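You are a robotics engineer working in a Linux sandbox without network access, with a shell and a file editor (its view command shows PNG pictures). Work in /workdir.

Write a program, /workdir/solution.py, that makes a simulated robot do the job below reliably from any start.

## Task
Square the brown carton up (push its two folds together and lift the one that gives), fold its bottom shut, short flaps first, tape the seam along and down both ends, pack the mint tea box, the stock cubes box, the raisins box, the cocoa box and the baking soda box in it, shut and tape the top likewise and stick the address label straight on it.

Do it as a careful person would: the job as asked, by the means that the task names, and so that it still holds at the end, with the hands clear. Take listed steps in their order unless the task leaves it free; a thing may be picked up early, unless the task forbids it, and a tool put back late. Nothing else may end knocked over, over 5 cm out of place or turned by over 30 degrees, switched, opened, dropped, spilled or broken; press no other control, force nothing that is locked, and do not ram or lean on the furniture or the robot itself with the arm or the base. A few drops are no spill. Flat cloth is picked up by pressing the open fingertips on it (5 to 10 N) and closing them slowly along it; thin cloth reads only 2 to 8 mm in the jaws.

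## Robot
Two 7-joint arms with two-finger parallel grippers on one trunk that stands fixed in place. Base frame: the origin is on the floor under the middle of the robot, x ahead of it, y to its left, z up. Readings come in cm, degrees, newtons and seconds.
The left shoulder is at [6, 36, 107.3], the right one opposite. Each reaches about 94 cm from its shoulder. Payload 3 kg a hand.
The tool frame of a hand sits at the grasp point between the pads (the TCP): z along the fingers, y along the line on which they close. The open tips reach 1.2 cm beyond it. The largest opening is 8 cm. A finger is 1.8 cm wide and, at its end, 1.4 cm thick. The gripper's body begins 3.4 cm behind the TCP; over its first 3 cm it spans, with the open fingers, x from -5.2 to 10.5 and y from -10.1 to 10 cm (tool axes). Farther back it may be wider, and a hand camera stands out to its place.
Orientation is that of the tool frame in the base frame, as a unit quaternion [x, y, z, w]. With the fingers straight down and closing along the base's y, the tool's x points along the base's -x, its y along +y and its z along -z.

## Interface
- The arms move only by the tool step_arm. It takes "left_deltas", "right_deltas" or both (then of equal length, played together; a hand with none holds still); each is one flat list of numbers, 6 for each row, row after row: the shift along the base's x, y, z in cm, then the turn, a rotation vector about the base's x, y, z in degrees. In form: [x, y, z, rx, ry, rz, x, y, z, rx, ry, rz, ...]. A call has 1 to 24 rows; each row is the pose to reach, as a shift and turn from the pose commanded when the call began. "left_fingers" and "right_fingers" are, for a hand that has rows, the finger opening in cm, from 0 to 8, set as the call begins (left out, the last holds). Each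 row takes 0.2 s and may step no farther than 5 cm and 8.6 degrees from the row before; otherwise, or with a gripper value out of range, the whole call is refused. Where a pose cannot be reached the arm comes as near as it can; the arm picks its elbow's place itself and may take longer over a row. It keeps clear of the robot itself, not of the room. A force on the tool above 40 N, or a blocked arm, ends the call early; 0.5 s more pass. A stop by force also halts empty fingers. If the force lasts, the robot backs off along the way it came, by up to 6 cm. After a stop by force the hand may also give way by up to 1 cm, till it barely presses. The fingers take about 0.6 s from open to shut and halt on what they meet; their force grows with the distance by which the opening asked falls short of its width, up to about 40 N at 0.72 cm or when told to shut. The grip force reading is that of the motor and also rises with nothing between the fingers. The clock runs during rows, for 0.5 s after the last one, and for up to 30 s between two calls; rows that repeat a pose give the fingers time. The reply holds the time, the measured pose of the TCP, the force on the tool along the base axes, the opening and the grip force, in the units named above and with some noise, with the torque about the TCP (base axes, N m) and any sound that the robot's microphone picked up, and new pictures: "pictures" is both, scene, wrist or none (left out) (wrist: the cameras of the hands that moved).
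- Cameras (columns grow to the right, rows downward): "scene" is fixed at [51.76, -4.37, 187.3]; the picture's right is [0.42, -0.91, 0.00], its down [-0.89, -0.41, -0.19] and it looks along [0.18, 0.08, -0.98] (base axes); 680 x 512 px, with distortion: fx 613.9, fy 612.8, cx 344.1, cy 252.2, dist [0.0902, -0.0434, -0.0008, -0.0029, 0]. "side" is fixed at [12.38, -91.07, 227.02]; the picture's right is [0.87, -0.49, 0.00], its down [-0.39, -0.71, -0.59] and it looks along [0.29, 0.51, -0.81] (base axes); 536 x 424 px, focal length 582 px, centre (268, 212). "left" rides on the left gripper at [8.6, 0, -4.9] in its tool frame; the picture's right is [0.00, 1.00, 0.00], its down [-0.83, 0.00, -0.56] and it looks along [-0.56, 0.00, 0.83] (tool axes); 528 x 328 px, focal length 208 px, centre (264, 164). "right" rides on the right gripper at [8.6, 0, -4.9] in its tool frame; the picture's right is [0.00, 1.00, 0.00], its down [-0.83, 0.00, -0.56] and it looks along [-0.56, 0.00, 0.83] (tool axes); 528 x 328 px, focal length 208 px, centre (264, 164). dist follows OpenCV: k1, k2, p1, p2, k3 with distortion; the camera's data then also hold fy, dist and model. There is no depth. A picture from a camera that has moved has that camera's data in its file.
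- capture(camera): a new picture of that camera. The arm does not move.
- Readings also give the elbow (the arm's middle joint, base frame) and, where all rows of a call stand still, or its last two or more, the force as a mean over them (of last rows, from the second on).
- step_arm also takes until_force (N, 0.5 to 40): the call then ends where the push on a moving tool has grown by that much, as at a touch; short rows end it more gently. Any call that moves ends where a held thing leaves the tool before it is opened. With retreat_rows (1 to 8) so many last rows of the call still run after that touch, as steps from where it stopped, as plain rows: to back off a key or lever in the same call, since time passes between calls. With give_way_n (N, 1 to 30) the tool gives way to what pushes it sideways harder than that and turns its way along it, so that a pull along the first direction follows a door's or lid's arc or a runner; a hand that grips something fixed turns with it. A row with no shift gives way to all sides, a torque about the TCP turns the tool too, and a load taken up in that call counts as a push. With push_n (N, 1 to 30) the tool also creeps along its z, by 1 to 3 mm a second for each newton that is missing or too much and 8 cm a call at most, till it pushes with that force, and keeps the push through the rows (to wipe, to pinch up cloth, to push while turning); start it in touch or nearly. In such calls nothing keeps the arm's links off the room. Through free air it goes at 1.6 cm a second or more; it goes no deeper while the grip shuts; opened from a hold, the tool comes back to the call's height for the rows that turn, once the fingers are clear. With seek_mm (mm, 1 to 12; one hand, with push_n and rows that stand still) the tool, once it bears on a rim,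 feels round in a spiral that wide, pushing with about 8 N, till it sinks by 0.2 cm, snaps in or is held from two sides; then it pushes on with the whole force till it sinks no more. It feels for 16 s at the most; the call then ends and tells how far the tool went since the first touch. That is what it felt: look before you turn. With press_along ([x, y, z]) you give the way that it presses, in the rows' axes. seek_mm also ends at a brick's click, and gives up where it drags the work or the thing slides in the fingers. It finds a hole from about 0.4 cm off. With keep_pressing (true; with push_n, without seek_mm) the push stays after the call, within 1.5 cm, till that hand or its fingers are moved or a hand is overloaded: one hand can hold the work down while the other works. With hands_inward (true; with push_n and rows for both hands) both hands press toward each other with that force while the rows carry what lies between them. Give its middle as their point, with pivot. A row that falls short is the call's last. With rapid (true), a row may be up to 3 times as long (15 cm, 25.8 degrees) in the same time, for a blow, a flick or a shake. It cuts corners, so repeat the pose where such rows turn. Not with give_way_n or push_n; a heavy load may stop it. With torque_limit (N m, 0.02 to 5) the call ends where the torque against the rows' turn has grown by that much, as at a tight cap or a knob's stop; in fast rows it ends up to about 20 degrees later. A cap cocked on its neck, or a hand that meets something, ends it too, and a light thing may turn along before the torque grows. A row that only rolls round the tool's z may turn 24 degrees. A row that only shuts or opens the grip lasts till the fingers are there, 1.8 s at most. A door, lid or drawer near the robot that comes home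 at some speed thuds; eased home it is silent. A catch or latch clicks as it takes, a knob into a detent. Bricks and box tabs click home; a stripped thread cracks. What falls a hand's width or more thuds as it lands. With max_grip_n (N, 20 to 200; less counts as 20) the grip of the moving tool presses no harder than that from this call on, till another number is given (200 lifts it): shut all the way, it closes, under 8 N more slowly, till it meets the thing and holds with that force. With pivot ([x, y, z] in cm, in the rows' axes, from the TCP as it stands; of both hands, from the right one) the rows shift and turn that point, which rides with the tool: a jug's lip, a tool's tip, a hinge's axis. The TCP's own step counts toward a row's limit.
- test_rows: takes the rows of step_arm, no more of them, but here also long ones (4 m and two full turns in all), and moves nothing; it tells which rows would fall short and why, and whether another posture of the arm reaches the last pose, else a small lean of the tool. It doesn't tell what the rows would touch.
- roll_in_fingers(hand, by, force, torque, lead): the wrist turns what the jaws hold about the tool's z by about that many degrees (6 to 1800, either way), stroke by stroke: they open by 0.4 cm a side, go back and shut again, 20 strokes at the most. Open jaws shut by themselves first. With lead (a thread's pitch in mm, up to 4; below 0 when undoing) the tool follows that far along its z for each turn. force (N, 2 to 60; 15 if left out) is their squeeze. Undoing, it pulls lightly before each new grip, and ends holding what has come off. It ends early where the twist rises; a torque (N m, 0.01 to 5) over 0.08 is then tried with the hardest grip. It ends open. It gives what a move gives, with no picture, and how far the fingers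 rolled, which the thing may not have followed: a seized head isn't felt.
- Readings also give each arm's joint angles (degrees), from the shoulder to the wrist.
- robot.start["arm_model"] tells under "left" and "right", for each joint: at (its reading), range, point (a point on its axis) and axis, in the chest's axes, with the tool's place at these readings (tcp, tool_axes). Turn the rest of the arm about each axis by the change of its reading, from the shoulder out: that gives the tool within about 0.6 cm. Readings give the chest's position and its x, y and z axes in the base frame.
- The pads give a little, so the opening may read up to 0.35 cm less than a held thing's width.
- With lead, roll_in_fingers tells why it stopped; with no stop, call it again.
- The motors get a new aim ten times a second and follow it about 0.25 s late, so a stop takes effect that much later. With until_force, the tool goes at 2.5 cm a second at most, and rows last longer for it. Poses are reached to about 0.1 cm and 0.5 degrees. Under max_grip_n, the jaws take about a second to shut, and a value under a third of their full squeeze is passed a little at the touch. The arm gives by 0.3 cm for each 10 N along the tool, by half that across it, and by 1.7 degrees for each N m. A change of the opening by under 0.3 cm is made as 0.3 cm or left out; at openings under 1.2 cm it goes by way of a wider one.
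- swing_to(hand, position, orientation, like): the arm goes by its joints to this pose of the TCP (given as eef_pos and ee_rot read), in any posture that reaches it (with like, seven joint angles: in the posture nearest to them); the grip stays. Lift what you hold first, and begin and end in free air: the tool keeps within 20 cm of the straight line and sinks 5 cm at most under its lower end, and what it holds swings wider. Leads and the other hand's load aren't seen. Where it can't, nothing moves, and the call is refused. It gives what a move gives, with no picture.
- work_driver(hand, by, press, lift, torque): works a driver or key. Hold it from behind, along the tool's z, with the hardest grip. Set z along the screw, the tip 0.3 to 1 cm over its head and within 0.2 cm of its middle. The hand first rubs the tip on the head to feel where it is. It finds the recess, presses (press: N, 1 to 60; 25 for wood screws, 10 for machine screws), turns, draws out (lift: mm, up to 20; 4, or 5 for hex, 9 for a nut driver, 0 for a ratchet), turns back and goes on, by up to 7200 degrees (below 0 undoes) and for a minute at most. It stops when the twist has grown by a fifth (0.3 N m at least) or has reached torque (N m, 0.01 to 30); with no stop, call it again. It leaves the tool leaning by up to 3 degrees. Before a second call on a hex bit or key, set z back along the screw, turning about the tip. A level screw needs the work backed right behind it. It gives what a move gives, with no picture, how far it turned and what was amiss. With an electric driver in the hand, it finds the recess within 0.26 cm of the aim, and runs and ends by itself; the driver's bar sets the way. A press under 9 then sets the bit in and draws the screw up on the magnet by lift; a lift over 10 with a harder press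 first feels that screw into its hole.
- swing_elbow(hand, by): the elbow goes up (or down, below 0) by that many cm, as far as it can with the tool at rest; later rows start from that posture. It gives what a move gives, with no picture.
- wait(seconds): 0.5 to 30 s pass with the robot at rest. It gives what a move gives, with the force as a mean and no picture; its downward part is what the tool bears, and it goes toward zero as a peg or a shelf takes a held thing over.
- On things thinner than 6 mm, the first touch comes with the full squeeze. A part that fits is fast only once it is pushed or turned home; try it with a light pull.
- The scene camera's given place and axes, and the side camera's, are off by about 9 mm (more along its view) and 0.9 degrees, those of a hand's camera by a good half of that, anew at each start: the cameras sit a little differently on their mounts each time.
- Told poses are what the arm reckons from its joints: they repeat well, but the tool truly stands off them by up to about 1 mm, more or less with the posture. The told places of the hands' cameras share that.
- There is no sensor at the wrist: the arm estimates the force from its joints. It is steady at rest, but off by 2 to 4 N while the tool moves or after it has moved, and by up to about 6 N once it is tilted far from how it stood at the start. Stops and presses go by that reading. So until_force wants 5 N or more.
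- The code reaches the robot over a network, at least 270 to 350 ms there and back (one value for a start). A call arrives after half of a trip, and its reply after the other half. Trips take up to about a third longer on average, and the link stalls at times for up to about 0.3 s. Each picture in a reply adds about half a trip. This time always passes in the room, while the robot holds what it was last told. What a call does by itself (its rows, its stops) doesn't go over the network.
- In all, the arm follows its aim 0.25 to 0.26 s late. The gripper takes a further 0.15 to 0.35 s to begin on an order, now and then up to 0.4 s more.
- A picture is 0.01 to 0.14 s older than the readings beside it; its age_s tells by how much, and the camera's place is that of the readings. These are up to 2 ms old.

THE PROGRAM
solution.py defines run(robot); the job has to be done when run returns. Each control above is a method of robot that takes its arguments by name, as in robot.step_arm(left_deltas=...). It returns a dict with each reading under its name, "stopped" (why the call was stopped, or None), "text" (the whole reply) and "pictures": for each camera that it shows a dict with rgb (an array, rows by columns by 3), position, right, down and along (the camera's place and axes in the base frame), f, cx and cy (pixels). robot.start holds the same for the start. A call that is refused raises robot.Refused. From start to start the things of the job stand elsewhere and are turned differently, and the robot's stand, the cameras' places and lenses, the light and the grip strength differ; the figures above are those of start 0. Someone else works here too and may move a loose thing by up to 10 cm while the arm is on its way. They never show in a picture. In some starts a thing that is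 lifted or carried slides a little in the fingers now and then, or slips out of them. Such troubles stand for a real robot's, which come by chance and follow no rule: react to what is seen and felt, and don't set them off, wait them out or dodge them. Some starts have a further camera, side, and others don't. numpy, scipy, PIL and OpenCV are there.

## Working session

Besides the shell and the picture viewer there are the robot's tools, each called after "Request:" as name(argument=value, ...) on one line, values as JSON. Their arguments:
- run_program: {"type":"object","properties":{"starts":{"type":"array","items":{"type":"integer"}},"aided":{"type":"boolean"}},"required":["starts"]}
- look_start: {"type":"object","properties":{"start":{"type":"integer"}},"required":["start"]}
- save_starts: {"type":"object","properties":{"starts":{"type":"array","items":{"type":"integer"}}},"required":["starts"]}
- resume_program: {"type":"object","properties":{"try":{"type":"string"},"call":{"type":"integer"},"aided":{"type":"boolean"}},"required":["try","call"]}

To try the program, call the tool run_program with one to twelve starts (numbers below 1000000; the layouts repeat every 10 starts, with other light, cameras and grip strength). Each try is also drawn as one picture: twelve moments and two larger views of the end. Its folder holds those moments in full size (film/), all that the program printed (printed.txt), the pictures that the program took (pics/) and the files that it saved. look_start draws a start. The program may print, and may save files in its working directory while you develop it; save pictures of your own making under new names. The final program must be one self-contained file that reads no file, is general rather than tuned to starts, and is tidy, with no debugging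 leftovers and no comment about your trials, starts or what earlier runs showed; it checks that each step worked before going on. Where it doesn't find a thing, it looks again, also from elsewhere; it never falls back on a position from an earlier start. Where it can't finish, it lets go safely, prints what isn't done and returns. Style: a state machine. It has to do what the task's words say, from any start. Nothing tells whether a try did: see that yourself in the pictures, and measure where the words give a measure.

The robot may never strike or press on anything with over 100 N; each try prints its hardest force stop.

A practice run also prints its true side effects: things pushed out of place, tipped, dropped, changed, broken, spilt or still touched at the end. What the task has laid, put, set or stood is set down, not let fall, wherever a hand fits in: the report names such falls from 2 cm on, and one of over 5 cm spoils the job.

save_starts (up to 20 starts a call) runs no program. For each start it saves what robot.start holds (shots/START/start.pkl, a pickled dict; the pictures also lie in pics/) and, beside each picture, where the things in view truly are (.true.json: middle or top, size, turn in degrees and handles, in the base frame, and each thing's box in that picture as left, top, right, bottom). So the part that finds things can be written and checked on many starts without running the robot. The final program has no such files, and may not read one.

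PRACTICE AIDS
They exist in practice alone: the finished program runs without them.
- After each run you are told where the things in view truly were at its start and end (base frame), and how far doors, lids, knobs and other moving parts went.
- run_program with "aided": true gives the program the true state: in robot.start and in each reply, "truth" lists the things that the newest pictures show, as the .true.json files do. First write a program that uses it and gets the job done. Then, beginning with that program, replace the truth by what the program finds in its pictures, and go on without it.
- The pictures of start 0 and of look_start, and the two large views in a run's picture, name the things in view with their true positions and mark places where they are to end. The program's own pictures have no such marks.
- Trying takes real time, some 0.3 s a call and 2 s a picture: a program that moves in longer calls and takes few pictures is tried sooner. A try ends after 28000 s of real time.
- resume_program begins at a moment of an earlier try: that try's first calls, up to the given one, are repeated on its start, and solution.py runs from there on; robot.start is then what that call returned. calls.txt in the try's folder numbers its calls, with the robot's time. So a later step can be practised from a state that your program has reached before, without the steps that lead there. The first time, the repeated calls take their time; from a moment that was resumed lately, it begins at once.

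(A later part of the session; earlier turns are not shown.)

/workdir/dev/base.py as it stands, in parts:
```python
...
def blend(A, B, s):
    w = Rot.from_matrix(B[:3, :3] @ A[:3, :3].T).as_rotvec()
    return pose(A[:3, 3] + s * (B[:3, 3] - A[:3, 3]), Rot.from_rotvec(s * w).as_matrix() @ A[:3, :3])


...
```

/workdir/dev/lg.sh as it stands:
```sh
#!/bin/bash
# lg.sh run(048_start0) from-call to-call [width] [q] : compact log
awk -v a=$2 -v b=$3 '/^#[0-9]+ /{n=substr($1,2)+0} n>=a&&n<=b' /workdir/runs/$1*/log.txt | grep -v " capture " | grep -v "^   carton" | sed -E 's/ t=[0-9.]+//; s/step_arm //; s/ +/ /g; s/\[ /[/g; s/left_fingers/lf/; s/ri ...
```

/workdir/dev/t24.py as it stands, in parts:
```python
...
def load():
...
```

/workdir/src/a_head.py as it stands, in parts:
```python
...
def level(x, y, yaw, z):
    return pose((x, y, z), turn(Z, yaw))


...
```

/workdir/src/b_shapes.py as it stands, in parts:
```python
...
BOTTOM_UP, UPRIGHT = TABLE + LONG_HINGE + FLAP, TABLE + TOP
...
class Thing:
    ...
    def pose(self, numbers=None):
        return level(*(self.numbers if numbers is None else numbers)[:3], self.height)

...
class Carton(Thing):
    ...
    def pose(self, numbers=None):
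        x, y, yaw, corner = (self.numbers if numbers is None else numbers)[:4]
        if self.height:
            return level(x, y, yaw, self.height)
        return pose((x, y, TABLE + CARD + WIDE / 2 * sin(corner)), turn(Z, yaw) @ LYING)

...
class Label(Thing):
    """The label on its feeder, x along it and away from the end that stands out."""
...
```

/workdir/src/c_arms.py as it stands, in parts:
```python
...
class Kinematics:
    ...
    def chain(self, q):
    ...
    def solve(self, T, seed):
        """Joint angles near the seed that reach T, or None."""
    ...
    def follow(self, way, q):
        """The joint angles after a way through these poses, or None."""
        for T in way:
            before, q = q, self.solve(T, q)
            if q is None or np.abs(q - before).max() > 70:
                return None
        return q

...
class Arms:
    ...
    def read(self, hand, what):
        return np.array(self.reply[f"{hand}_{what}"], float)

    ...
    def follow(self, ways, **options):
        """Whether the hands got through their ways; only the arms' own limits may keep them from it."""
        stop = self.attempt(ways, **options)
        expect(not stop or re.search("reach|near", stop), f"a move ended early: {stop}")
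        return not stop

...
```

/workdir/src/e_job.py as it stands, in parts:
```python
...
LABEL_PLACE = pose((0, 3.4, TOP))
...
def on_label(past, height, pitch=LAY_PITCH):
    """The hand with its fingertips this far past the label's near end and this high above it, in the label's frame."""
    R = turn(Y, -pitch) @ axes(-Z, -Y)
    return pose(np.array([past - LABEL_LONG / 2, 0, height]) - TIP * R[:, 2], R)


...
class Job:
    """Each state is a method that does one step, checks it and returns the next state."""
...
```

```bash
cd /workdir; cat dev/off.py; sed -n 1,177p src/b_shapes.py
```

```text
# offline job from a saved state: job=offline(run,name,k)
exec(open('/workdir/dev/vo.py').read())
class Stop(Exception): pass
def offline(J):
    class R: start=pickle.load(open('/workdir/shots/0/start.pkl','rb'))
    f=Job(R); J.arms=f.arms; J.held={}
    def say(name,stop=False):
        def g(*a,**k):
            print(' ',name,*[({h:np.reshape(T,(-1,4,4))[-1,:3,2:].T.round(1).tolist() for h,T in x.items()} if isinstance(x,dict) else (x[:3,2:].T.round(1).tolist() if isinstance(x,np.ndarray) and x.shape==(4,4) else x if isinstance(x,str) else '')) for x in a])
            if stop: raise Stop
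        return g
    J.park=lambda *a:None; J.travel=say('travel'); J.drag=say('drag'); J.grip_gun=say('grip'); J.set_down=say('set_down')
    J.arms.move=say('move'); J.let_go=J.arms.shift=lambda *a,**k:None
    return J
# ------------------------------------------------------------------------------------------------------------ shapes
# A shape is a list of convex parts, each given by its corners and its tint.

TABLE = 74.0
LONG, WIDE, HIGH, FLAP, CARD = 22.0, 15.0, 10.1, 7.6, 0.35
LONG_HINGE, SHORT_HINGE = HIGH / 2, HIGH / 2 - 0.3
TOP = LONG_HINGE + CARD / 2
BOTTOM_UP, UPRIGHT = TABLE + LONG_HINGE + FLAP, TABLE + TOP
BOXES = {"mint tea": (7.0, 5.5, 4.0), "stock cubes": (7.2, 4.8, 2.6), "raisins": (6.8, 4.6, 3.2),
         "cocoa": (7.0, 5.0, 4.0), "baking soda": (6.6, 4.6, 3.0)}
HUES = {"mint tea": 134, "stock cubes": 49, "raisins": -77, "cocoa": 17, "baking soda": -138,
        "card": 35, "roll": 28, "handle": 139}
GAINS = {"mint tea": 3, "raisins": 3, "baking soda": 1.4}
GUN_HEIGHT, ROLL, ROLL_RADIUS = 76.9, np.array([13.0, 2.6, 0]), 5.45
ROLLER, ROLLER_RADIUS = np.array([23.5, -3.3, 0]), 1.25
BUTT, BUTT_TO_NOSE = np.array([-3.6, 0, 0]), 28.2
LABEL_HEIGHT, LABEL_LONG, LABEL_WIDE = 81.5, 11.4, 7.6
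LYING = axes(-X, -Y)
TIP, FINGER = 1.25, 1.45


class Thing:
    """Something on the table. Its numbers begin with x, y and yaw; turns are the yaws to try when it is searched for."""
    turns = range(-45, 46, 5)

    def __init__(self, name, numbers, height):
        self.name, self.numbers, self.height = name, np.array(numbers, float), height
        self.spread = np.array([2.0, 2.0, 8.0])

    def pose(self, numbers=None):
        return level(*(self.numbers if numbers is None else numbers)[:3], self.height)

    def guesses(self):
        return [self.numbers]

    def shape(self, numbers=None):
        numbers = self.numbers if numbers is None else numbers
        return placed(self.pose(numbers), self.parts(numbers))

    def solids(self, numbers=None):
        return solids_of(self.shape(numbers))


class Carton(Thing):
    """x runs along the seam and z through the tube. After the yaw come the angle at a corner and those of the four
    flaps at the z end: long, short, long, short from -y on. Without a height it lies on a long wall."""

    def __init__(self, numbers, height=None):
        super().__init__("carton", numbers, height)
        self.spread = np.array([3.0, 3.0, 5.0, 0.1, 0.1, 0.1, 0.1, 0.1])

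    def pose(self, numbers=None):
        x, y, yaw, corner = (self.numbers if numbers is None else numbers)[:4]
        if self.height:
            return level(x, y, yaw, self.height)
        return pose((x, y, TABLE + CARD + WIDE / 2 * sin(corner)), turn(Z, yaw) @ LYING)

    def parts(self, numbers):
        side = WIDE * np.array([cos(numbers[3]), sin(numbers[3]), 0])
        corners = np.array([0 * X, LONG * X, LONG * X + side, side]) - (LONG * X + side) / 2
        parts = []
        for k, (length, hinge) in enumerate(2 * [(LONG, LONG_HINGE), (WIDE, SHORT_HINGE)]):
            along = unit(corners[(k + 1) % 4] - corners[k])
            inward = np.cross(Z, along)
            middle = corners[k] + along * length / 2 - inward * CARD / 2
            parts.append(middle + centred(length, CARD, 2 * hinge) @ [along, inward, Z])
            for up, angle in ((Z, numbers[4 + k]), (-Z, 90 if self.height == UPRIGHT else 0)):
                frame = [along, inward * cos(angle) - up * sin(angle), up * cos(angle) + inward * sin(angle)]
                parts.append(middle + up * hinge + (centred(length - 0.6, CARD, FLAP) + Z * FLAP / 2) @ frame)
        return [(part, "card") for part in parts]


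class Box(Thing):
    turns = range(0, 180, 12)

    def __init__(self, name, numbers):
        self.size = np.array(BOXES[name])
        super().__init__(name, numbers, TABLE + self.size[2] / 2)

    def parts(self, _):
        return [(centred(*self.size), self.name)]


class Gun(Thing):
    """The tape gun round the middle of its handle, x toward the roller. It lies on the plate at its -z side."""
    HEAD = [block((17, 24.8), (-4.6, 2), (-2.9, 2.9)), block((5.5, 17), (-1.5, 4.3), (-2.9, -2.6))]

    def __init__(self, numbers):
        super().__init__("tape gun", numbers, GUN_HEIGHT)

    def parts(self, _=None):
        rim = [ROLL + ROLL_RADIUS * np.array([cos(a), sin(a), 0]) + z * Z for a in range(0, 360, 12) for z in (-2.4, 2.4)]
        handle = [np.vstack([block(long, (-1.1, 1.1), (-1, 1)), block(long, (-0.45, 0.45), (-1.6, 1.6))]) for long in ((-5.3, -3), (-3, 6.9))]
        butt = block((-5.9,), (-0.45, 0.45), (-1, 1))
        return [(np.array(rim), "roll"), (np.vstack([handle[0], butt]), "handle"), (handle[1], "handle")]

    def solids(self, numbers=None):
        return super().solids(numbers) + [apply(self.pose(numbers), solid) for solid in self.HEAD]


class Fallen:
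    """A thing in any attitude: after the yaw come its pitch, its roll and how far it is off the table."""
    ATTITUDES = ()

    def guesses(self):
        return [[*self.numbers[:3], *attitude] for attitude in self.ATTITUDES]

    def pose(self, numbers=None):
        x, y, yaw, pitch, roll, lift = self.numbers if numbers is None else numbers
        R = turn(Z, yaw) @ turn(Y, pitch) @ turn(X, roll)
        return pose((x, y, TABLE + lift - (self.corners @ R[2]).min()), R)


class FallenGun(Fallen, Gun):
    ATTITUDES = list(itertools.product((-15, 0, 20, 45), range(0, 360, 45), [0]))
    turns = range(0, 360, 10)

    def __init__(self, gun):
        super().__init__([*gun.numbers[:2], wrap(gun.numbers[2]), 0, 0, 0])
        self.spread = np.array([2.0, 2.0, 8.0, 10.0, 20.0, 1.0])
        self.corners = np.vstack(solids_of(self.parts()) + self.HEAD)


class FallenBox(Fallen, Box):
    ATTITUDES = [(0, 0, 0), (0, 90, 0), (90, 0, 0), (0, 0, 3.5), (0, 40, 0), (0, -40, 0), (35, 0, 0), (-35, 0, 0)]

    def __init__(self, box):
        super().__init__(box.name, [*box.numbers[:3], 0, 0, 0])
        self.spread = np.array([2.0, 2.0, 8.0, 5.0, 5.0, 0.5])
        self.corners = centred(*self.size)


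class Label(Thing):
    """The label on its feeder, x along it and away from the end that stands out."""

    def __init__(self, numbers, height=LABEL_HEIGHT):
        super().__init__("label", numbers, height)

    def parts(self, _=None):
        return [(block((-LABEL_LONG / 2, LABEL_LONG / 2), (-LABEL_WIDE / 2, LABEL_WIDE / 2), (0,)), "white")]

    def solids(self, numbers=None):
        return [apply(self.pose(numbers), block((-3.3, 8.5), (-6, 6), (-7.5, 0)))]


def placed(T, shape):
    return [(apply(T, corners), tint) for corners, tint in shape]


def centred(*size):
    return block(*[(-side / 2, side / 2) for side in size])


def hand_solids(opening):
    """The fingers, the body, the block on its back, the camera and the wrist, in the tool frame."""
    fingers = [np.vstack([block((-0.95, 0.95), (s * opening / 2, s * (opening / 2 + FINGER)), (TIP,)),
                          block((-1.1, 1.1), (s * opening / 2, s * (opening / 2 + 2.7)), (-3.4,))]) for s in (-1, 1)]
    body = np.vstack([block((-2.0, 2.0), (-10.2, 10.2), (-3.4,)), block((-3.0, 3.0), (-10.2, 10.2), (-11.0,))])
    return fingers + [body, block((-5.2, -2.6), (-1.7, 1.7), (-4.5, -8.3)),
                      block((7.9, 10.7), (-1.5, 1.5), (-4.8, -8.2)), block((-5, 5), (-5, 5), (-12, -26))]


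def solids_of(shape):
    return [corners for corners, _ in shape]


def hand_at(opening, *poses):
    """The room that a hand takes up at a pose, or on a straight way through several."""
    return [np.vstack([apply(T, solid) for T in poses]) for solid in hand_solids(opening)]


def tip_on(R, point, normal, opening=0.0, finger=0):
    """The pose at which the fingertips, or the one on this side of the tool's y, touch a plane at a point."""
    facing = np.clip(5 * R.T @ normal, -1, 1)
    middle, half = (finger * (opening + FINGER) / 2, FINGER / 2) if finger else (0, opening / 2 + FINGER)
    return pose(point - R @ [-0.95 * facing[0], middle - half * facing[1], TIP], R)
```

```bash
cd /workdir; cat dev/vo.py; cat > dev/t41.py <<'E'
exec(open('/workdir/dev/off.py').read())
class R: start=pickle.load(open('/workdir/shots/0/start.pkl','rb'))
J=Job(R); K=J.arms.kinematics['right']
L=[(62.3,-39.7,-11),(74.1,-33.5,-5),(65.4,-49,0),(61.5,-28,0),(61.5,-33,0),(63.2,-39.3,6),(66.5,-39.2,-9),(66.9,-38.9,-16),(61.5,-43,0)]
for seed in ([-50,35,60,140,-115,35,35],[-60,45,70,140,-100,45,25]):
  print(seed)
  for l in L:
    lab=Label(l); P=lab.pose()
    q=K.solve(P@on_label(-2,14),seed); s=[q]
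    for T in [P@on_label(-2,6,30),P@on_label(1.9,0.1,30),P@on_label(1.9,5,30),P@on_label(-2,14)]:
        q=K.follow([T],q) if q is not None else None; s.append(q)
    if q is None: print(l,None); continue
    el=K.chain(np.radians(s[2]))[1]
    C=level(64,0,-12,UPRIGHT)@LABEL_PLACE@on_label(1.8,12)
    e=K.follow([blend(P@on_label(-2,14),C,x) for x in np.linspace(0,1,8)],q)
    print(l,s[0].round(),s[2].round(),'elbow',el[3].round(),'wrist',el[5].round(),'lay',e.round() if e is not None else e)
E
python3 dev/t41.py
```

```text
import pickle,glob,json,sys,time
from PIL import Image
for f in sorted(glob.glob('/workdir/src/[a-e]_*.py')): exec(compile(open(f).read(),f,'exec'))
np.set_printoptions(precision=2, suppress=True, linewidth=200)
def save(im,f='/workdir/v/a.png'): Image.fromarray(np.clip(np.asarray(im),0,255).astype(np.uint8)).save(f)
def tool(r,h): return pose(r[h+'_eef_pos'],Rotation.from_quat(r[h+'_ee_rot']).as_matrix())
def solids(r): return [apply(tool(r,h),s) for h in ('left','right') for s in hand_solids(r[h+'_opening'])]
def views_of(run,lens,pat='*'):
    out=[]
    for f in sorted(glob.glob(f'/workdir/runs/{run}/snap_{pat}.pkl')):
        s=pickle.load(open(f,'rb')); cam=list(s['pictures'])[0]
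        if cam=='side': continue
        v=View(s['pictures'][cam],lens[cam],solids(s['reading'])); v.cam=cam; v.truth={t['name']:t for t in s.get('truth',[])}; out.append(v)
    return out
def draw(v,shape,k=1.5,reach=4,crop=False):
    im=cv2.resize(np.clip(v.rgb*(0.6+0.4*v.open_pixels()[...,None]),0,255).astype(np.uint8),None,fx=k,fy=k,interpolation=cv2.INTER_CUBIC)
    pts,edge,clear=v.edges(shape,reach)
    at=v.project(along_edges(np.vstack([c for c,_ in shape]),pts))
    for a,e,c in zip(at,edge,clear):
        d=np.linalg.norm(a-e)
        cv2.circle(im,tuple(int(x*16) for x in a*k-0.5),20,(0,255,0) if c and d<1.5 else (255,0,0),-1,cv2.LINE_AA,4)
        if c and d>0.7: cv2.line(im,tuple(int(x*16) for x in a*k-0.5),tuple(int(x*16) for x in (a+(e-a)*4)*k-0.5),(0,255,255),1,cv2.LINE_AA,4)
    if crop and len(at):
        lo=np.maximum(at.min(0)*k-25,0).astype(int); hi=(at.max(0)*k+25).astype(int); im=im[lo[1]:hi[1],lo[0]:hi[0]]
    return im
def sheet(ims,cols=3,f='/workdir/v/a.png'):
    h=max(i.shape[0] for i in ims); w=max(i.shape[1] for i in ims)
    M=np.zeros((-(-len(ims)//cols)*h,cols*w,3),np.uint8)
    for k,i in enumerate(ims): M[k//cols*h:k//cols*h+i.shape[0],k%cols*w:k%cols*w+i.shape[1]]=i
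    save(M,f)
def newlens(): return {c:np.zeros(7) for c in ('scene','left','right')}
def thawed(o):
    if isinstance(o, tuple) and len(o) == 3 and isinstance(o[0], str) and o[0] == "obj":
        t = object.__new__(globals()[o[1]]); t.__dict__.update({k: thawed(v) for k, v in o[2].items()}); return t
    if isinstance(o, list): return [thawed(v) for v in o]
    if isinstance(o, dict): return {k: thawed(v) for k, v in o.items()}
    return o
def getview(run,n):
    d=pickle.load(open(glob.glob(f'/workdir/runs/{run}*/view_{n:03d}.pkl')[0],'rb'))
    v=View(d['picture'],d['lens'],d['solids']); v.truth=d['truth']; v.job=thawed(d['job']); v.cam=d['camera']; return v
def getstate(run,name,k=-1): return thawed(pickle.load(open(sorted(glob.glob(f'/workdir/runs/{run}*/state_*_{name}.pkl'))[k],'rb'))[2])
[-50, 35, 60, 140, -115, 35, 35]
(62.3, -39.7, -11) [ -68.   -5.   59.  139. -145.   -2.   59.] [ -67.   38.   56.  135. -115.   25.    5.] elbow [ 21. -55. 129.] wrist [ 47. -46. 101.] lay None
(74.1, -33.5, -5) [ -63.   24.   62.  128. -104.   17.    2.] [-47.  47.  47. 115. -99.  25. -12.] elbow [ 29. -52. 125.] wrist [ 57. -41. 100.] lay [-11.  37.  62. 110. -89.  61.  18.]
(65.4, -49, 0) None
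(61.5, -28, 0) None
(61.5, -33, 0) [ -23.   -3.   23.  139. -161.   -2.   72.] [ -20.   24.   15.  129. -132.    3.   34.] elbow [ 26. -41. 133.] wrist [ 51. -40. 103.] lay [ -3.  31.  51. 110. -82.  54.  17.]
(63.2, -39.3, 6) None
(66.5, -39.2, -9) [ -81.    8.   71.  138. -119.    5.   23.] [ -60.   40.   50.  128. -110.   23.   -1.] elbow [ 24. -54. 128.] wrist [ 50. -46. 101.] lay [-12.  39.  64. 110. -90.  62.  18.]
(66.9, -38.9, -16) [ -77.    5.   71.  139. -107.   10.   21.] [ -60.   42.   54.  128. -108.   30.    5.] elbow [ 24. -54. 128.] wrist [ 51. -43. 101.] lay [-12.  39.  64. 110. -91.  63.  18.]
(61.5, -43, 0) None
[-60, 45, 70, 140, -100, 45, 25]
(62.3, -39.7, -11) [-111.   27.  101.  150. -114.   23.    8.] [ -70.   41.   58.  136. -116.   28.    4.] elbow [ 21. -56. 128.] wrist [ 47. -46. 101.] lay [-108.  -24.  145.  114.  -46.   28.    3.]
(74.1, -33.5, -5) [ -74.   39.   77.  130. -108.   31.   -4.] [ -55.   55.   57.  116. -104.   34.  -14.] elbow [ 28. -55. 122.] wrist [ 57. -41. 100.] lay [-15.  43.  68. 110. -93.  66.  18.]
(65.4, -49, 0) [-103.   30.   76.  138. -111.    5.  -19.] [ -70.   42.   46.  126. -105.   11.  -26.] elbow [ 20. -58. 127.] wrist [ 47. -57.  99.] lay [-13.  40.  65. 110. -91.  63.  18.]
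(61.5, -28, 0) None
(61.5, -33, 0) [-107.   28.  100.  150. -117.   19.    5.] [ -66.   41.   59.  137. -117.   26.   -0.] elbow [ 22. -55. 128.] wrist [ 47. -42. 101.] lay [-108.  -24.  146.  114.  -47.   28.    3.]
(63.2, -39.3, 6) [-106.   30.   87.  144. -118.    8.  -10.] [ -71.   43.   55.  132. -114.   17.  -18.] elbow [ 20. -58. 127.] wrist [ 47. -49.  99.] lay [-12.  39.  64. 110. -90.  62.  18.]
(66.5, -39.2, -9) [ -97.   28.   88.  142. -112.   23.    4.] [ -65.   44.   56.  129. -111.   28.   -3.] elbow [ 23. -56. 127.] wrist [ 50. -45. 100.] lay [-12.  40.  65. 110. -91.  63.  18.]
(66.9, -38.9, -16) [ -93.   27.   90.  142. -108.   29.   10.] [ -62.   44.   56.  128. -109.   32.    4.] elbow [ 24. -55. 127.] wrist [ 51. -43. 101.] lay [-13.  40.  65. 110. -91.  63.  18.]
(61.5, -43, 0) [-114.   29.   92.  147. -120.    9.   -5.] [ -78.   43.   57.  135. -116.   19.  -14.] elbow [ 18. -59. 127.] wrist [ 45. -52. 100.] lay [-100.  -27.  136.  114.  -39.   25.   -1.]
```

```bash
cd /workdir; dev/lg.sh 098_start40 96 125 200 q | head -60; cat dev/sh.py | head -30
```

```text
#96 |r p=[76.5 -23.8 80.5] F=[-0.9 -0.4 3.5] q=[2, 50, 10, 84, -11, 47, 19] 
#97 until_force=10 |r p=[76.5 -23.8 76.0] F=[-0.1 -1.3 3.8] q=[2, 55, 9, 82, -11, 44, 19] 
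#98 rf=0.0 |r p=[76.5 -23.8 76.0] F=[0.0 -1.5 3.4] q=[2, 55, 9, 82, -11, 44, 19] 
 fit ? 1 views [0 0 0 0 0] -> [-0.2 0.0 0.5 0.1 0.1] 0.79
#100 |r p=[76.5 -23.8 78.5] F=[-1.6 1.2 -3.5] q=[2, 52, 10, 83, -11, 46, 19] 
== start_tape
#101 |r p=[81.8 -21.4 102.9] F=[-1.2 -0.8 1.5] q=[-31, 53, 43, 79, 58, 62, 55] stopped in row 23 (right hand): the held thing left the tool; 
!! a move ended early: stopped in row 23 (right hand): the held thing left the tool; 
== recover
#102 rf=4.2 |r p=[81.8 -21.4 102.9] F=[-1.5 -0.5 0.6] q=[-31, 53, 43, 79, 58, 62, 55] 
#103 |l p=[36.0 34.0 106.] F=[0.5 -2.1 -0.1] q=[4, -46, 0, 161, 0, 66, 4] |r p=[36.0 -34.0 106.] F=[-0.2 -1.6 0.5] q=[-35, -56, 35, 159, 30, 73, -23] 
#104 swing_to hand=right |r p=[36.0 -34.0 106.] F=[-2.5 -1.8 2.1] q=[2, -46, 2, 161, 2, 65, 2] 
#105 |l p=[60.3 14.8 108.0] F=[-0.2 -0.1 1.4] q=[23, 1, -5, 118, 14, 52, -58] |r p=[55.6 -14.6 108.0] F=[-0.8 -0.6 0.8] q=[20, -7, 2, 129, 9, 46, -35] 
 fit carton 3 views [66.5 -1.2 -9.0 88.0 51.6 98.4 51.5 95.6] -> [66.5 -1.2 -8.8 87.6 51.3 100.3 51.1 91.5] 0.87
== find_gun
#109 |l p=[36.0 34.0 105.9] F=[-0.8 -0.9 2.0] q=[4, -46, 0, 161, 0, 65, 4] |r p=[36.0 -34.0 106.] F=[-0.7 1.5 1.8] q=[2, -46, 2, 161, 2, 66, 2] 
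#111 |r p=[71.2 -16.6 100.5] F=[-0.5 0.3 0.0] q=[9, 31, 9, 84, -4, 72, 9] 
#113 |r p=[77.4 -29.7 100.5] F=[-0.6 0.9 1.6] q=[-12, 34, 19, 83, -4, 63, -74] 
 fit carton 3 views [66.5 -1.2 -8.8 87.6 51.3 100.3 51.1 91.5] -> [66.5 -1.2 -8.8 88.0 53.5 100.4 51.4 89.8] 0.87
 fit tape gun 3 views [71.0 -23.4 -3.7 0.0 0.0 0.0] -> [71.0 -23.4 -3.7 0.0 0.0 0.0] 0.00
 fit tape gun 3 views [90.0 4.6 286.3 0.0 180.0 0.0] -> [90.4 4.3 278.6 -8.4 164.4 0.0] 0.50
 fit tape gun 3 views [90.0 4.1 276.3 -15.0 180.0 0.0] -> [90.5 4.2 278.0 -9.5 167.4 -0.1] 0.47
 fit tape gun 3 views [87.5 4.6 286.3 0.0 270.0 0.0] -> [89.5 4.2 271.8 -18.7 270.8 -0.0] 0.71
 fit tape gun 3 views [89.5 4.6 276.3 -15.0 225.0 0.0] -> [90.2 4.2 276.8 -19.4 222.3 -0.3] 0.38
 fit tape gun 3 views [89.0 5.1 286.3 -15.0 270.0 0.0] -> [89.8 4.2 270.9 -20.4 270.7 -0.1] 0.75
 fit tape gun 3 views [89.0 4.1 286.3 0.0 90.0 0.0] -> [91.0 4.0 285.3 -8.7 101.1 -0.1] 0.25
 fit tape gun 3 views [88.0 4.1 286.3 0.0 225.0 0.0] -> [88.0 4.2 284.9 -3.6 222.9 0.1] 0.33
 fit tape gun 3 views [90.0 4.1 286.3 -15.0 0.0 0.0] -> [90.9 3.5 285.8 -10.5 3.7 -0.2] 0.30
 fit tape gun 3 views [88.5 4.1 286.3 0.0 135.0 0.0] -> [90.4 4.0 278.5 -7.7 144.3 -0.3] 0.48
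 fit tape gun 3 views [89.5 4.1 276.3 -15.0 135.0 0.0] -> [90.5 4.1 277.7 -8.7 152.3 -0.2] 0.47
 fit tape gun 3 views [89.5 4.1 286.3 -15.0 45.0 0.0] -> [90.2 4.3 279.7 -19.8 49.9 0.1] 0.25
 fit tape gun 3 views [90.5 4.1 286.3 0.0 0.0 0.0] -> [91.0 3.7 286.8 -7.8 9.1 0.1] 0.31
 fit tape gun 3 views [86.0 -12.4 16.3 20.0 270.0 0.0] -> [85.1 -12.2 10.2 22.0 264.6 -0.1] 0.18
 fit tape gun 3 views [85.5 -11.9 16.3 0.0 270.0 0.0] -> [84.9 -12.9 13.9 -1.7 275.6 -1.1] 0.19
 fit tape gun 3 views [86.0 -11.9 16.3 -15.0 270.0 0.0] -> [84.5 -13.0 12.8 -14.0 276.2 -0.9] 0.16
 fit tape gun 3 views [93.0 -13.9 46.3 0.0 180.0 0.0] -> [88.7 -15.2 47.6 14.3 197.6 0.6] 0.21
 fit tape gun 3 views [91.0 -10.4 6.3 0.0 0.0 0.0] -> [87.0 -11.3 7.1 6.4 0.5 0.1] 0.13
 fit tape gun 3 views [85.0 -13.9 26.3 0.0 90.0 0.0] -> [84.9 -13.9 32.7 -6.1 115.0 -0.2] 0.11
 fit tape gun 3 views [90.0 -4.4 6.3 0.0 180.0 0.0] -> [86.8 -4.5 0.8 13.5 189.4 -0.7] 0.20
 fit tape gun 3 views [84.5 -13.4 26.3 -15.0 90.0 0.0] -> [84.2 -12.9 28.8 -11.2 117.3 -0.1] 0.14
 fit tape gun 3 views [94.5 -16.4 36.3 0.0 0.0 0.0] -> [91.1 -18.3 42.9 5.3 11.1 -0.1] 0.16
 fit tape gun 3 views [91.5 3.1 326.3 -15.0 180.0 0.0] -> [92.7 2.7 324.7 -16.8 181.4 0.6] 0.14
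 fit tape gun 3 views [91.0 2.6 326.3 -15.0 225.0 0.0] -> [88.9 1.0 328.0 -11.6 245.3 0.0] 0.19
 fit tape gun 3 views [92.5 5.1 326.3 0.0 180.0 0.0] -> [91.1 4.0 310.0 -7.8 183.4 0.5] 0.28
 fit tape gun 3 views [90.5 2.6 316.3 -15.0 270.0 0.0] -> [89.0 2.2 315.4 -12.8 268.8 -0.6] 0.16
 fit tape gun 3 views [90.5 2.6 316.3 -15.0 315.0 0.0] -> [89.8 2.0 309.4 -9.6 321.5 -0.7] 0.19
 fit tape gun 3 views [90.5 2.1 306.3 -15.0 0.0 0.0] -> [90.6 1.9 308.2 -11.9 -30.6 0.4] 0.19
 fit tape gun 3 views [87.0 -14.9 26.3 0.0 270.0 0.0] -> [85.8 -14.5 20.5 7.0 274.7 -1.1] 0.15
 fit tape gun 3 views [80.0 -22.4 36.3 20.0 135.0 0.0] -> [79.5 -23.5 37.5 14.8 123.3 -0.1] 0.07
 fit tape gun 3 views [88.5 0.1 336.3 0.0 225.0 0.0] -> [87.2 0.5 327.9 -1.8 237.7 -1.4] 0.24
 fit tape gun 3 views [86.5 -12.4 16.3 -15.0 270.0 0.0] -> [84.5 -13.2 13.7 -14.2 275.6 -0.9] 0.16
 fit tape gun 3 views [85.0 -14.4 26.3 -15.0 135.0 0.0] -> [85.0 -14.4 26.3 -15.0 135.0 0.0] 0.00
 fit tape gun 3 views [88.5 -0.4 326.3 0.0 270.0 0.0] -> [87.1 0.2 326.3 2.6 245.8 -1.1] 0.23
!! the tape gun cannot be reached
== recover
#115 |l p=[36.0 34.0 106.] F=[-1.2 -1.5 1.1] q=[4, -46, 0, 161, 0, 66, 4] |r p=[36.0 -34.0 106.] F=[0.3 0.0 1.5] q=[-15, -48, 17, 160, 14, 67, -9] 
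#116 |l p=[60.3 14.9 108.1] F=[-0.7 -0.3 0.0] q=[23, 1, -5, 118, 13, 52, -57] |r p=[55.7 -14.6 108.0] F=[-2.2 -0.9 -0.1] q=[-2, -8, 23, 129, 14, 47, -38] 
 fit carton 3 views [66.5 -1.2 -8.8 88.0 53.5 100.4 51.4 89.8] -> [66.5 -1.2 -8.9 87.6 51.2 100.0 51.3 90.5] 0.87
== find_gun
#120 |l p=[35.9 34.0 106.0] F=[-0.3 0.7 0.7] q=[5, -47, -1, 161, -1, 65, 5] |r p=[36.0 -34.0 106.] F=[-2.2 -0.2 2.2] q=[-14, -48, 17, 160, 14, 67, -8] 
exec(open('/workdir/dev/vo.py').read())
run=sys.argv[1]; ns=sorted(int(f[-7:-4]) for f in glob.glob(f'/workdir/runs/{run}*/view_*.pkl'))
a=sys.argv[2]
ns=[n for n in ns if int(a.split('-')[0])<=n<=int(a.split('-')[1])] if '-' in a else [int(n) for n in a.split(',')]
k=float(sys.argv[3]) if len(sys.argv)>3 else 0.75
vs=[getview(run,n) for n in ns]; print([(n,v.cam) for n,v in zip(ns,vs)])
sheet([cv2.resize(np.clip(v.rgb if v.cam!='scene' else v.rgb[90:418,80:608],0,255).astype(np.uint8),None,fx=k,fy=k,interpolation=cv2.INTER_AREA if k<1 else cv2.INTER_CUBIC) for v in vs],cols=int(sys.argv[4]) if len(sys.argv)>4 else 3)
```

View /workdir/runs/098_start40/film.png

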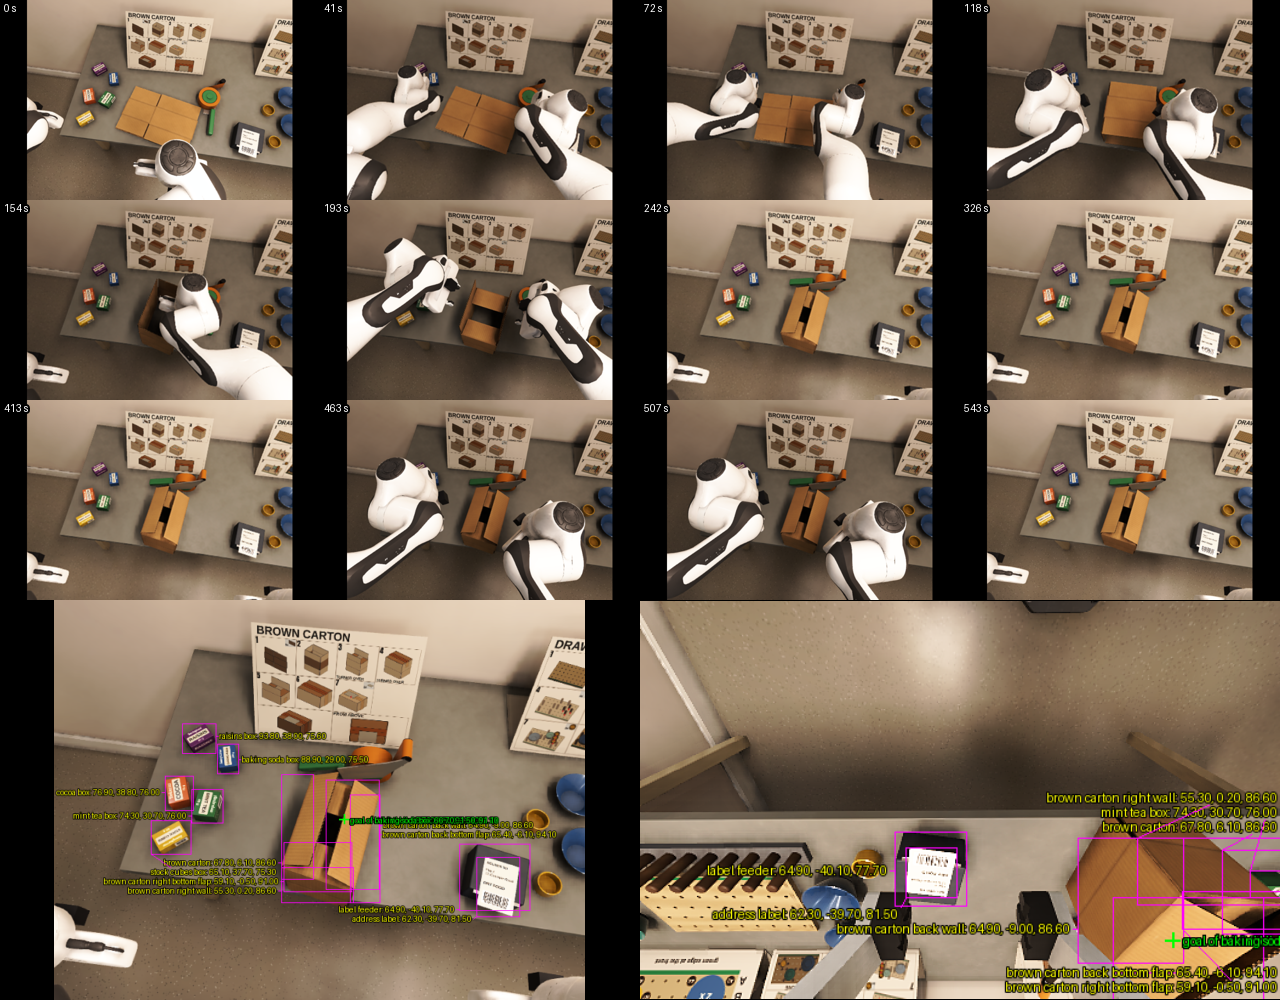

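```bash
cd /workdir; n=$(grep -n "gun has left" runs/098_start47/log.txt | head -1 | cut -d: -f1); sed -n "$((n-60)),$((n+45))p" runs/098_start47/log.txt | grep -v "fit ?" | sed -E 's/ M=\[[^]]*\]//g; s/ +/ /g' | cut -c1-210 | grep -v "fit tape gun.* 0\.[0-4][0-9]$"
```

```text
!! the gun has left the fingers
 carton [ 65.9 -1. -11.6 92.5 52.4 94.8 51.9 95. ] {'lbf': 90, 'fbf': 90, 'bbf': 90, 'bw': 93, 'lw': 87, 'btf': 90, 'rbf': 90, 'rw': 87, 'ltf': 96, 'ftf': 90, 'rtf': 90} cpu 1.0
== recover
#391 step_arm right_fingers=4.2 t=866.6 |r n=4 p=[84.3 -3.7 97.5] F=[-1.8 1.1 2.9] o=4.19 q=[-2, 65, 25, 59, 80, 63, 58] 
#392 step_arm t=871.5 |l n=20 p=[ 35.8 33.9 105.5] F=[-1.2 0.2 0.2] o=3.97 q=[-6, -47, 9, 161, 7, 66, -3] |r n=20 p=[ 35.9 -33.9 106. ] F=[-1.5 0.5 0. ] o=4.19 q=[-10, -48, 14, 161, 11, 66, -7] 
#393 step_arm t=875.0 |l n=12 p=[ 60.5 15.4 100.6] F=[-2.5 0.8 -0.2] o=3.97 q=[10, 7, 8, 123, 15, 44, -63] |r n=12 p=[ 54.4 -13.8 100.6] F=[-1.1 0.6 0.4] o=4.19 q=[4, -3, 20, 136, 11, 35, -34] 
#394 capture camera=left
#395 capture camera=right
#396 capture camera=scene
 fit carton 3 views [ 65.9 -1. -11.6 92.5 52.4 94.8 51.9 95. ] -> [ 66.1 0.8 -8.9 107.9 56. 94.6 54.3 81. ] 0.27
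 fit carton 3 views [65.9 3.5 8.4 92.5 52.4 94.8 51.9 95. ] -> [66.1 3.5 6.7 93. 54.6 94.9 54.5 94.5] 0.85
 fit carton 3 views [61.4 3. 8.4 92.5 52.4 94.8 51.9 95. ] -> [62.5 3.1 6.8 96.3 54.4 94.5 54.7 91.8] 0.48
 fit carton 3 views [70.4 4.5 8.4 92.5 52.4 94.8 51.9 95. ] -> [66.1 3.5 6.7 93. 54.6 95. 54.5 79.6] 0.85
 fit carton 3 views [ 75.4 1.5 -36.6 92.5 52.4 94.8 51.9 95. ] -> [ 74.3 2.3 -34.4 75.7 27.4 94.7 54.1 95. ] 0.11
 fit carton 3 views [56.9 2.5 8.4 92.5 52.4 94.8 51.9 95. ] -> [56.9 2.4 6.9 95.9 54.5 95. 54.7 95. ] 0.37
 carton [66.1 3.5 6.7 93. 54.6 95. 54.5 79.6] {'lbf': 90, 'fbf': 90, 'bbf': 90, 'bw': 93, 'lw': 87, 'btf': 53, 'rbf': 90, 'rw': 87, 'ltf': 96, 'ftf': 53, 'rtf': 90} cpu 1.3
== find_gun
#397 step_arm t=881.3 |l n=12 p=[ 36. 34. 106.] F=[-1. -0.3 -1.1] o=3.97 q=[-5, -47, 8, 161, 7, 66, -2] |r n=12 p=[ 36. -33.9 106. ] F=[-1.5 -0.2 1.1] o=4.19 q=[-11, -48, 14, 160, 11, 67, -7] 
#398 capture camera=scene
#399 step_arm t=885.2 |r n=12 p=[ 71.2 -16.4 100. ] F=[-4.1 0.4 -0.1] o=4.19 q=[-3, 34, 26, 83, -14, 73, 13] 
#400 capture camera=right
#401 step_arm t=889.1 |r n=12 p=[ 77.3 -29.6 97.1] F=[-0.7 0.7 1.7] o=4.19 q=[-24, 40, 36, 85, -17, 60, -68] 
#402 capture camera=right
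 fit carton 3 views [66.1 3.5 6.7 93. 54.6 95. 54.5 79.6] -> [66. 3.5 6.9 93.3 54.5 95. 53.5 80. ] 0.81
 fit tape gun 3 views [ 91.7 -4.2 189.3 -15. 90. 0. ] -> [ 92.7 -3.4 192.5 -4.3 90.3 -1.2] 0.70
 fit tape gun 3 views [ 93.2 -3.2 189.3 -15. 270. 0. ] -> [ 93.2 -3.3 192.4 -20.6 269.4 -0.1] 0.75
 fit tape gun 3 views [ 92.7 -3.7 189.3 0. 90. 0. ] -> [ 92.7 -3.4 192.5 -4.1 90.2 -1.2] 0.71
 fit tape gun 3 views [ 92.7 -2.2 199.3 0. 270. 0. ] -> [ 93.2 -3.2 192.5 -20.5 269.2 -0.1] 0.73
 fit tape gun 3 views [ 93.2 -3.2 189.3 -15. 315. 0. ] -> [ 93.2 -3. 186.3 -19.2 316.7 -0.1] 0.54
 fit tape gun 3 views [ 90.2 -2.7 199.3 20. 270. 0. ] -> [ 91.5 -3.3 193.7 22.8 270.9 -0.2] 0.60
 fit tape gun 3 views [ 92.7 -3.2 199.3 0. 135. 0. ] -> [ 92.6 -3.4 193.2 -4.4 93.3 -1.2] 0.68
 fit tape gun 3 views [ 90.7 -2.7 199.3 20. 90. 0. ] -> [ 92.7 -3.4 192.6 -3.9 90.3 -1.2] 0.71
 fit tape gun 3 views [ 88.7 -3.2 199.3 20. 270. 0. ] -> [ 90.7 -3.5 193.6 27.7 272.3 -0.1] 0.55
 fit tape gun 3 views [ 91.7 -3.7 189.3 0. 270. 0. ] -> [ 93.2 -3.3 192.4 -20.4 269.3 -0.1] 0.73
 fit tape gun 3 views [ 94.2 -2.7 189.3 -15. 270. 0. ] -> [ 93.2 -3.3 192.4 -20.6 269.3 -0.1] 0.75
 fit tape gun 3 views [ 90.7 3.8 219.3 -15. 270. 0. ] -> [ 93.1 -3.2 192.8 -20.7 269.8 -0. ] 0.75
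 fit tape gun 3 views [ 89.2 2.8 219.3 0. 270. 0. ] -> [ 92.8 -2.7 195.9 7.7 270.7 -0.1] 0.60
 fit tape gun 3 views [ 93.7 -3.7 189.3 -15. 225. 0. ] -> [ 93.2 -3.3 192.4 -20.5 268.6 -0.1] 0.72
```

View /workdir/runs/098_start47/film.png

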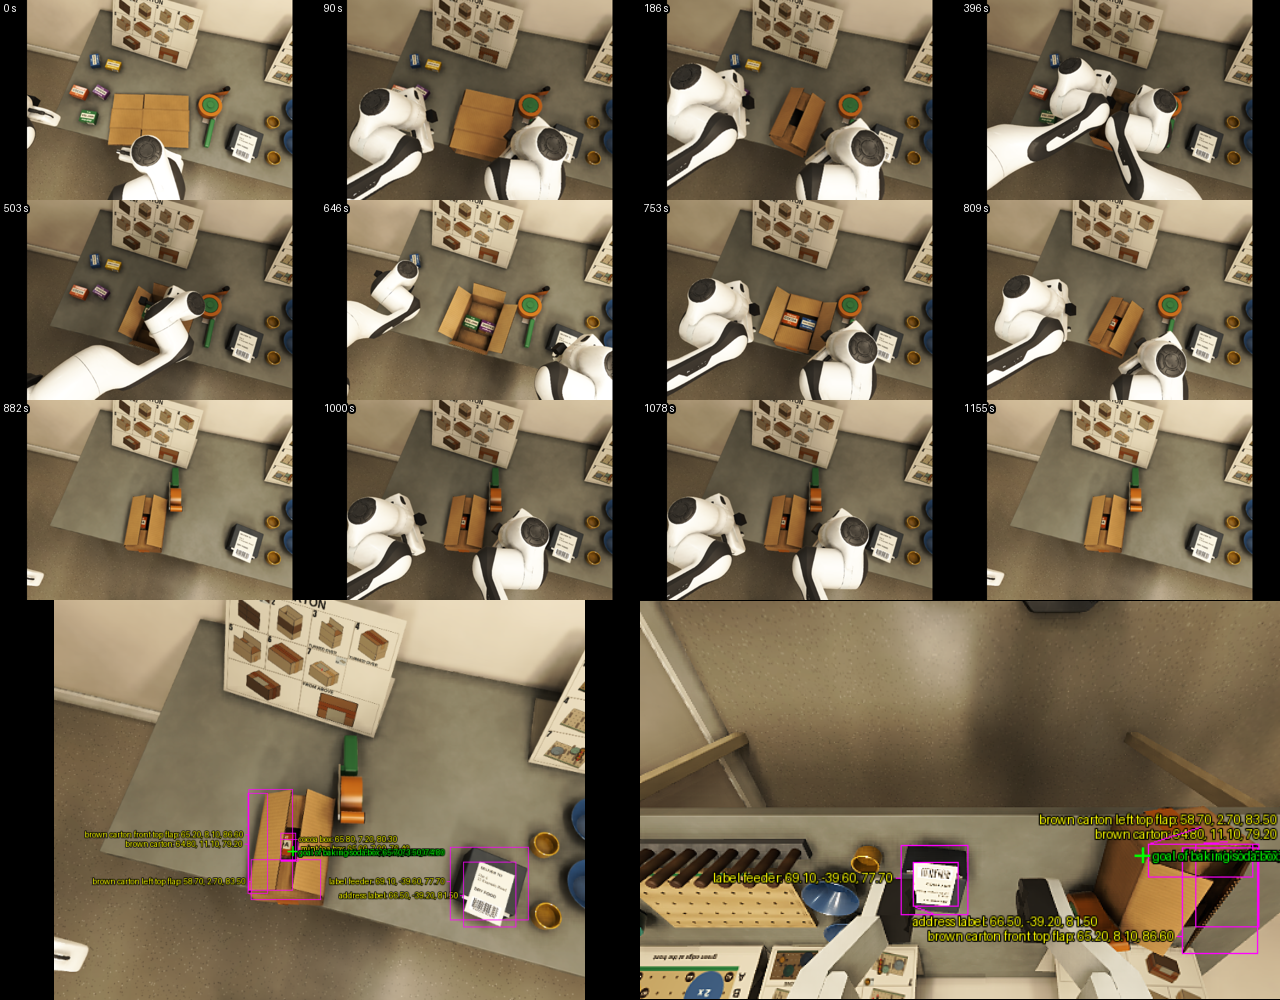

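```bash
cd /workdir; dev/lg.sh 098_start47 372 391 200 m | grep -v "fit ?.* 0\.[0-3][0-9]$" | head -60; python3 dev/sh.py 098_start47 377-390 0.8 3
```

```text
#372 rf=4.2 |r p=[74.9 -22.5 88.0] F=[-2.2 -0.2 0.5] M=[-0.12, -0.31, 0.28] 
 fit tape gun 1 views [69.3 -22.4 -1.2] -> [69.2 -22.2 -0.7] 0.82
#374 |r p=[74.9 -22.3 80.5] F=[-0.5 1.2 1.1] M=[-0.29, -0.04, 0.08] 
#375 until_force=10 |r p=[74.8 -22.3 76.0] F=[-2.4 -0.1 1.1] M=[0.02, -0.15, 0.25] 
#376 rf=0.0 |r p=[74.8 -22.3 76.1] F=[-2.4 -1.7 1.5] M=[0.25, -0.63, 0.13] 
 fit ? 1 views [0 0 0 0 0] -> [-0.2 0.2 0.2 0.1 0.2] 0.95
#378 |r p=[74.8 -22.3 78.5] F=[-2.5 0.4 -4.1] M=[-0.16, 0.03, 0.11] 
== start_tape
#379 |r p=[80.6 -21.4 98.9] F=[-1.7 -0.4 -1.2] M=[-0.1, 0.54, 0.06] 
#380 |r p=[80.7 -21.3 97.5] F=[-2.8 0.3 -1.8] M=[0.04, 0.54, -0.07] 
#381 |r p=[80.7 -21.4 97.5] F=[-2.8 0.3 -1.5] M=[0.01, 0.56, -0.07] 
#382 swing_elbow hand=right by=25 |r p=[80.8 -21.3 97.4] F=[-2.7 -0.6 -1.7] M=[0.11, 0.43, 0.07] right hand OOR: row 1
 fit carton 1 views [65.9 -1.0 -11.6 92.5 52.4 94.8 51.9 95.0] -> [65.9 -1.0 -11.6 92.5 52.4 94.8 51.9 95.0] 0.98
#385 |r p=[84.4 -3.8 97.5] F=[-0.7 2.0 4.9] M=[-0.12, 1.04, 0.15] 
#386 lf=4.0 |l p=[57.6 0.7 92.9] F=[-2.7 -0.3 -1.1] M=[0.03, 0.1, -0.01] 
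#387 |l p=[57.8 0.7 85.8] F=[0.5 1.8 8.4] M=[0.16, 0.11, 0.33] 
 fit carton 2 views [65.9 -1.0 -11.6 92.5 90.0 90.0 90.0 90.0] -> [66.0 -0.5 -10.2 92.5 90.0 90.0 90.0 90.0] 0.08
 fit ? 1 views [6 0 -15 0 0] -> [5.7 -0.3 -16.0 0.3 1.6] 0.58
 fit ? 1 views [6 0 -15 0 5] -> [6.5 0.0 -13.2 0.3 6.4] 0.71
!! the gun has left the fingers
== recover
#391 rf=4.2 |r p=[84.3 -3.7 97.5] F=[-1.8 1.1 2.9] M=[-0.17, 0.35, 0.07] 
[(377, 'right'), (383, 'right'), (384, 'scene'), (388, 'left'), (389, 'scene'), (390, 'right')]
```

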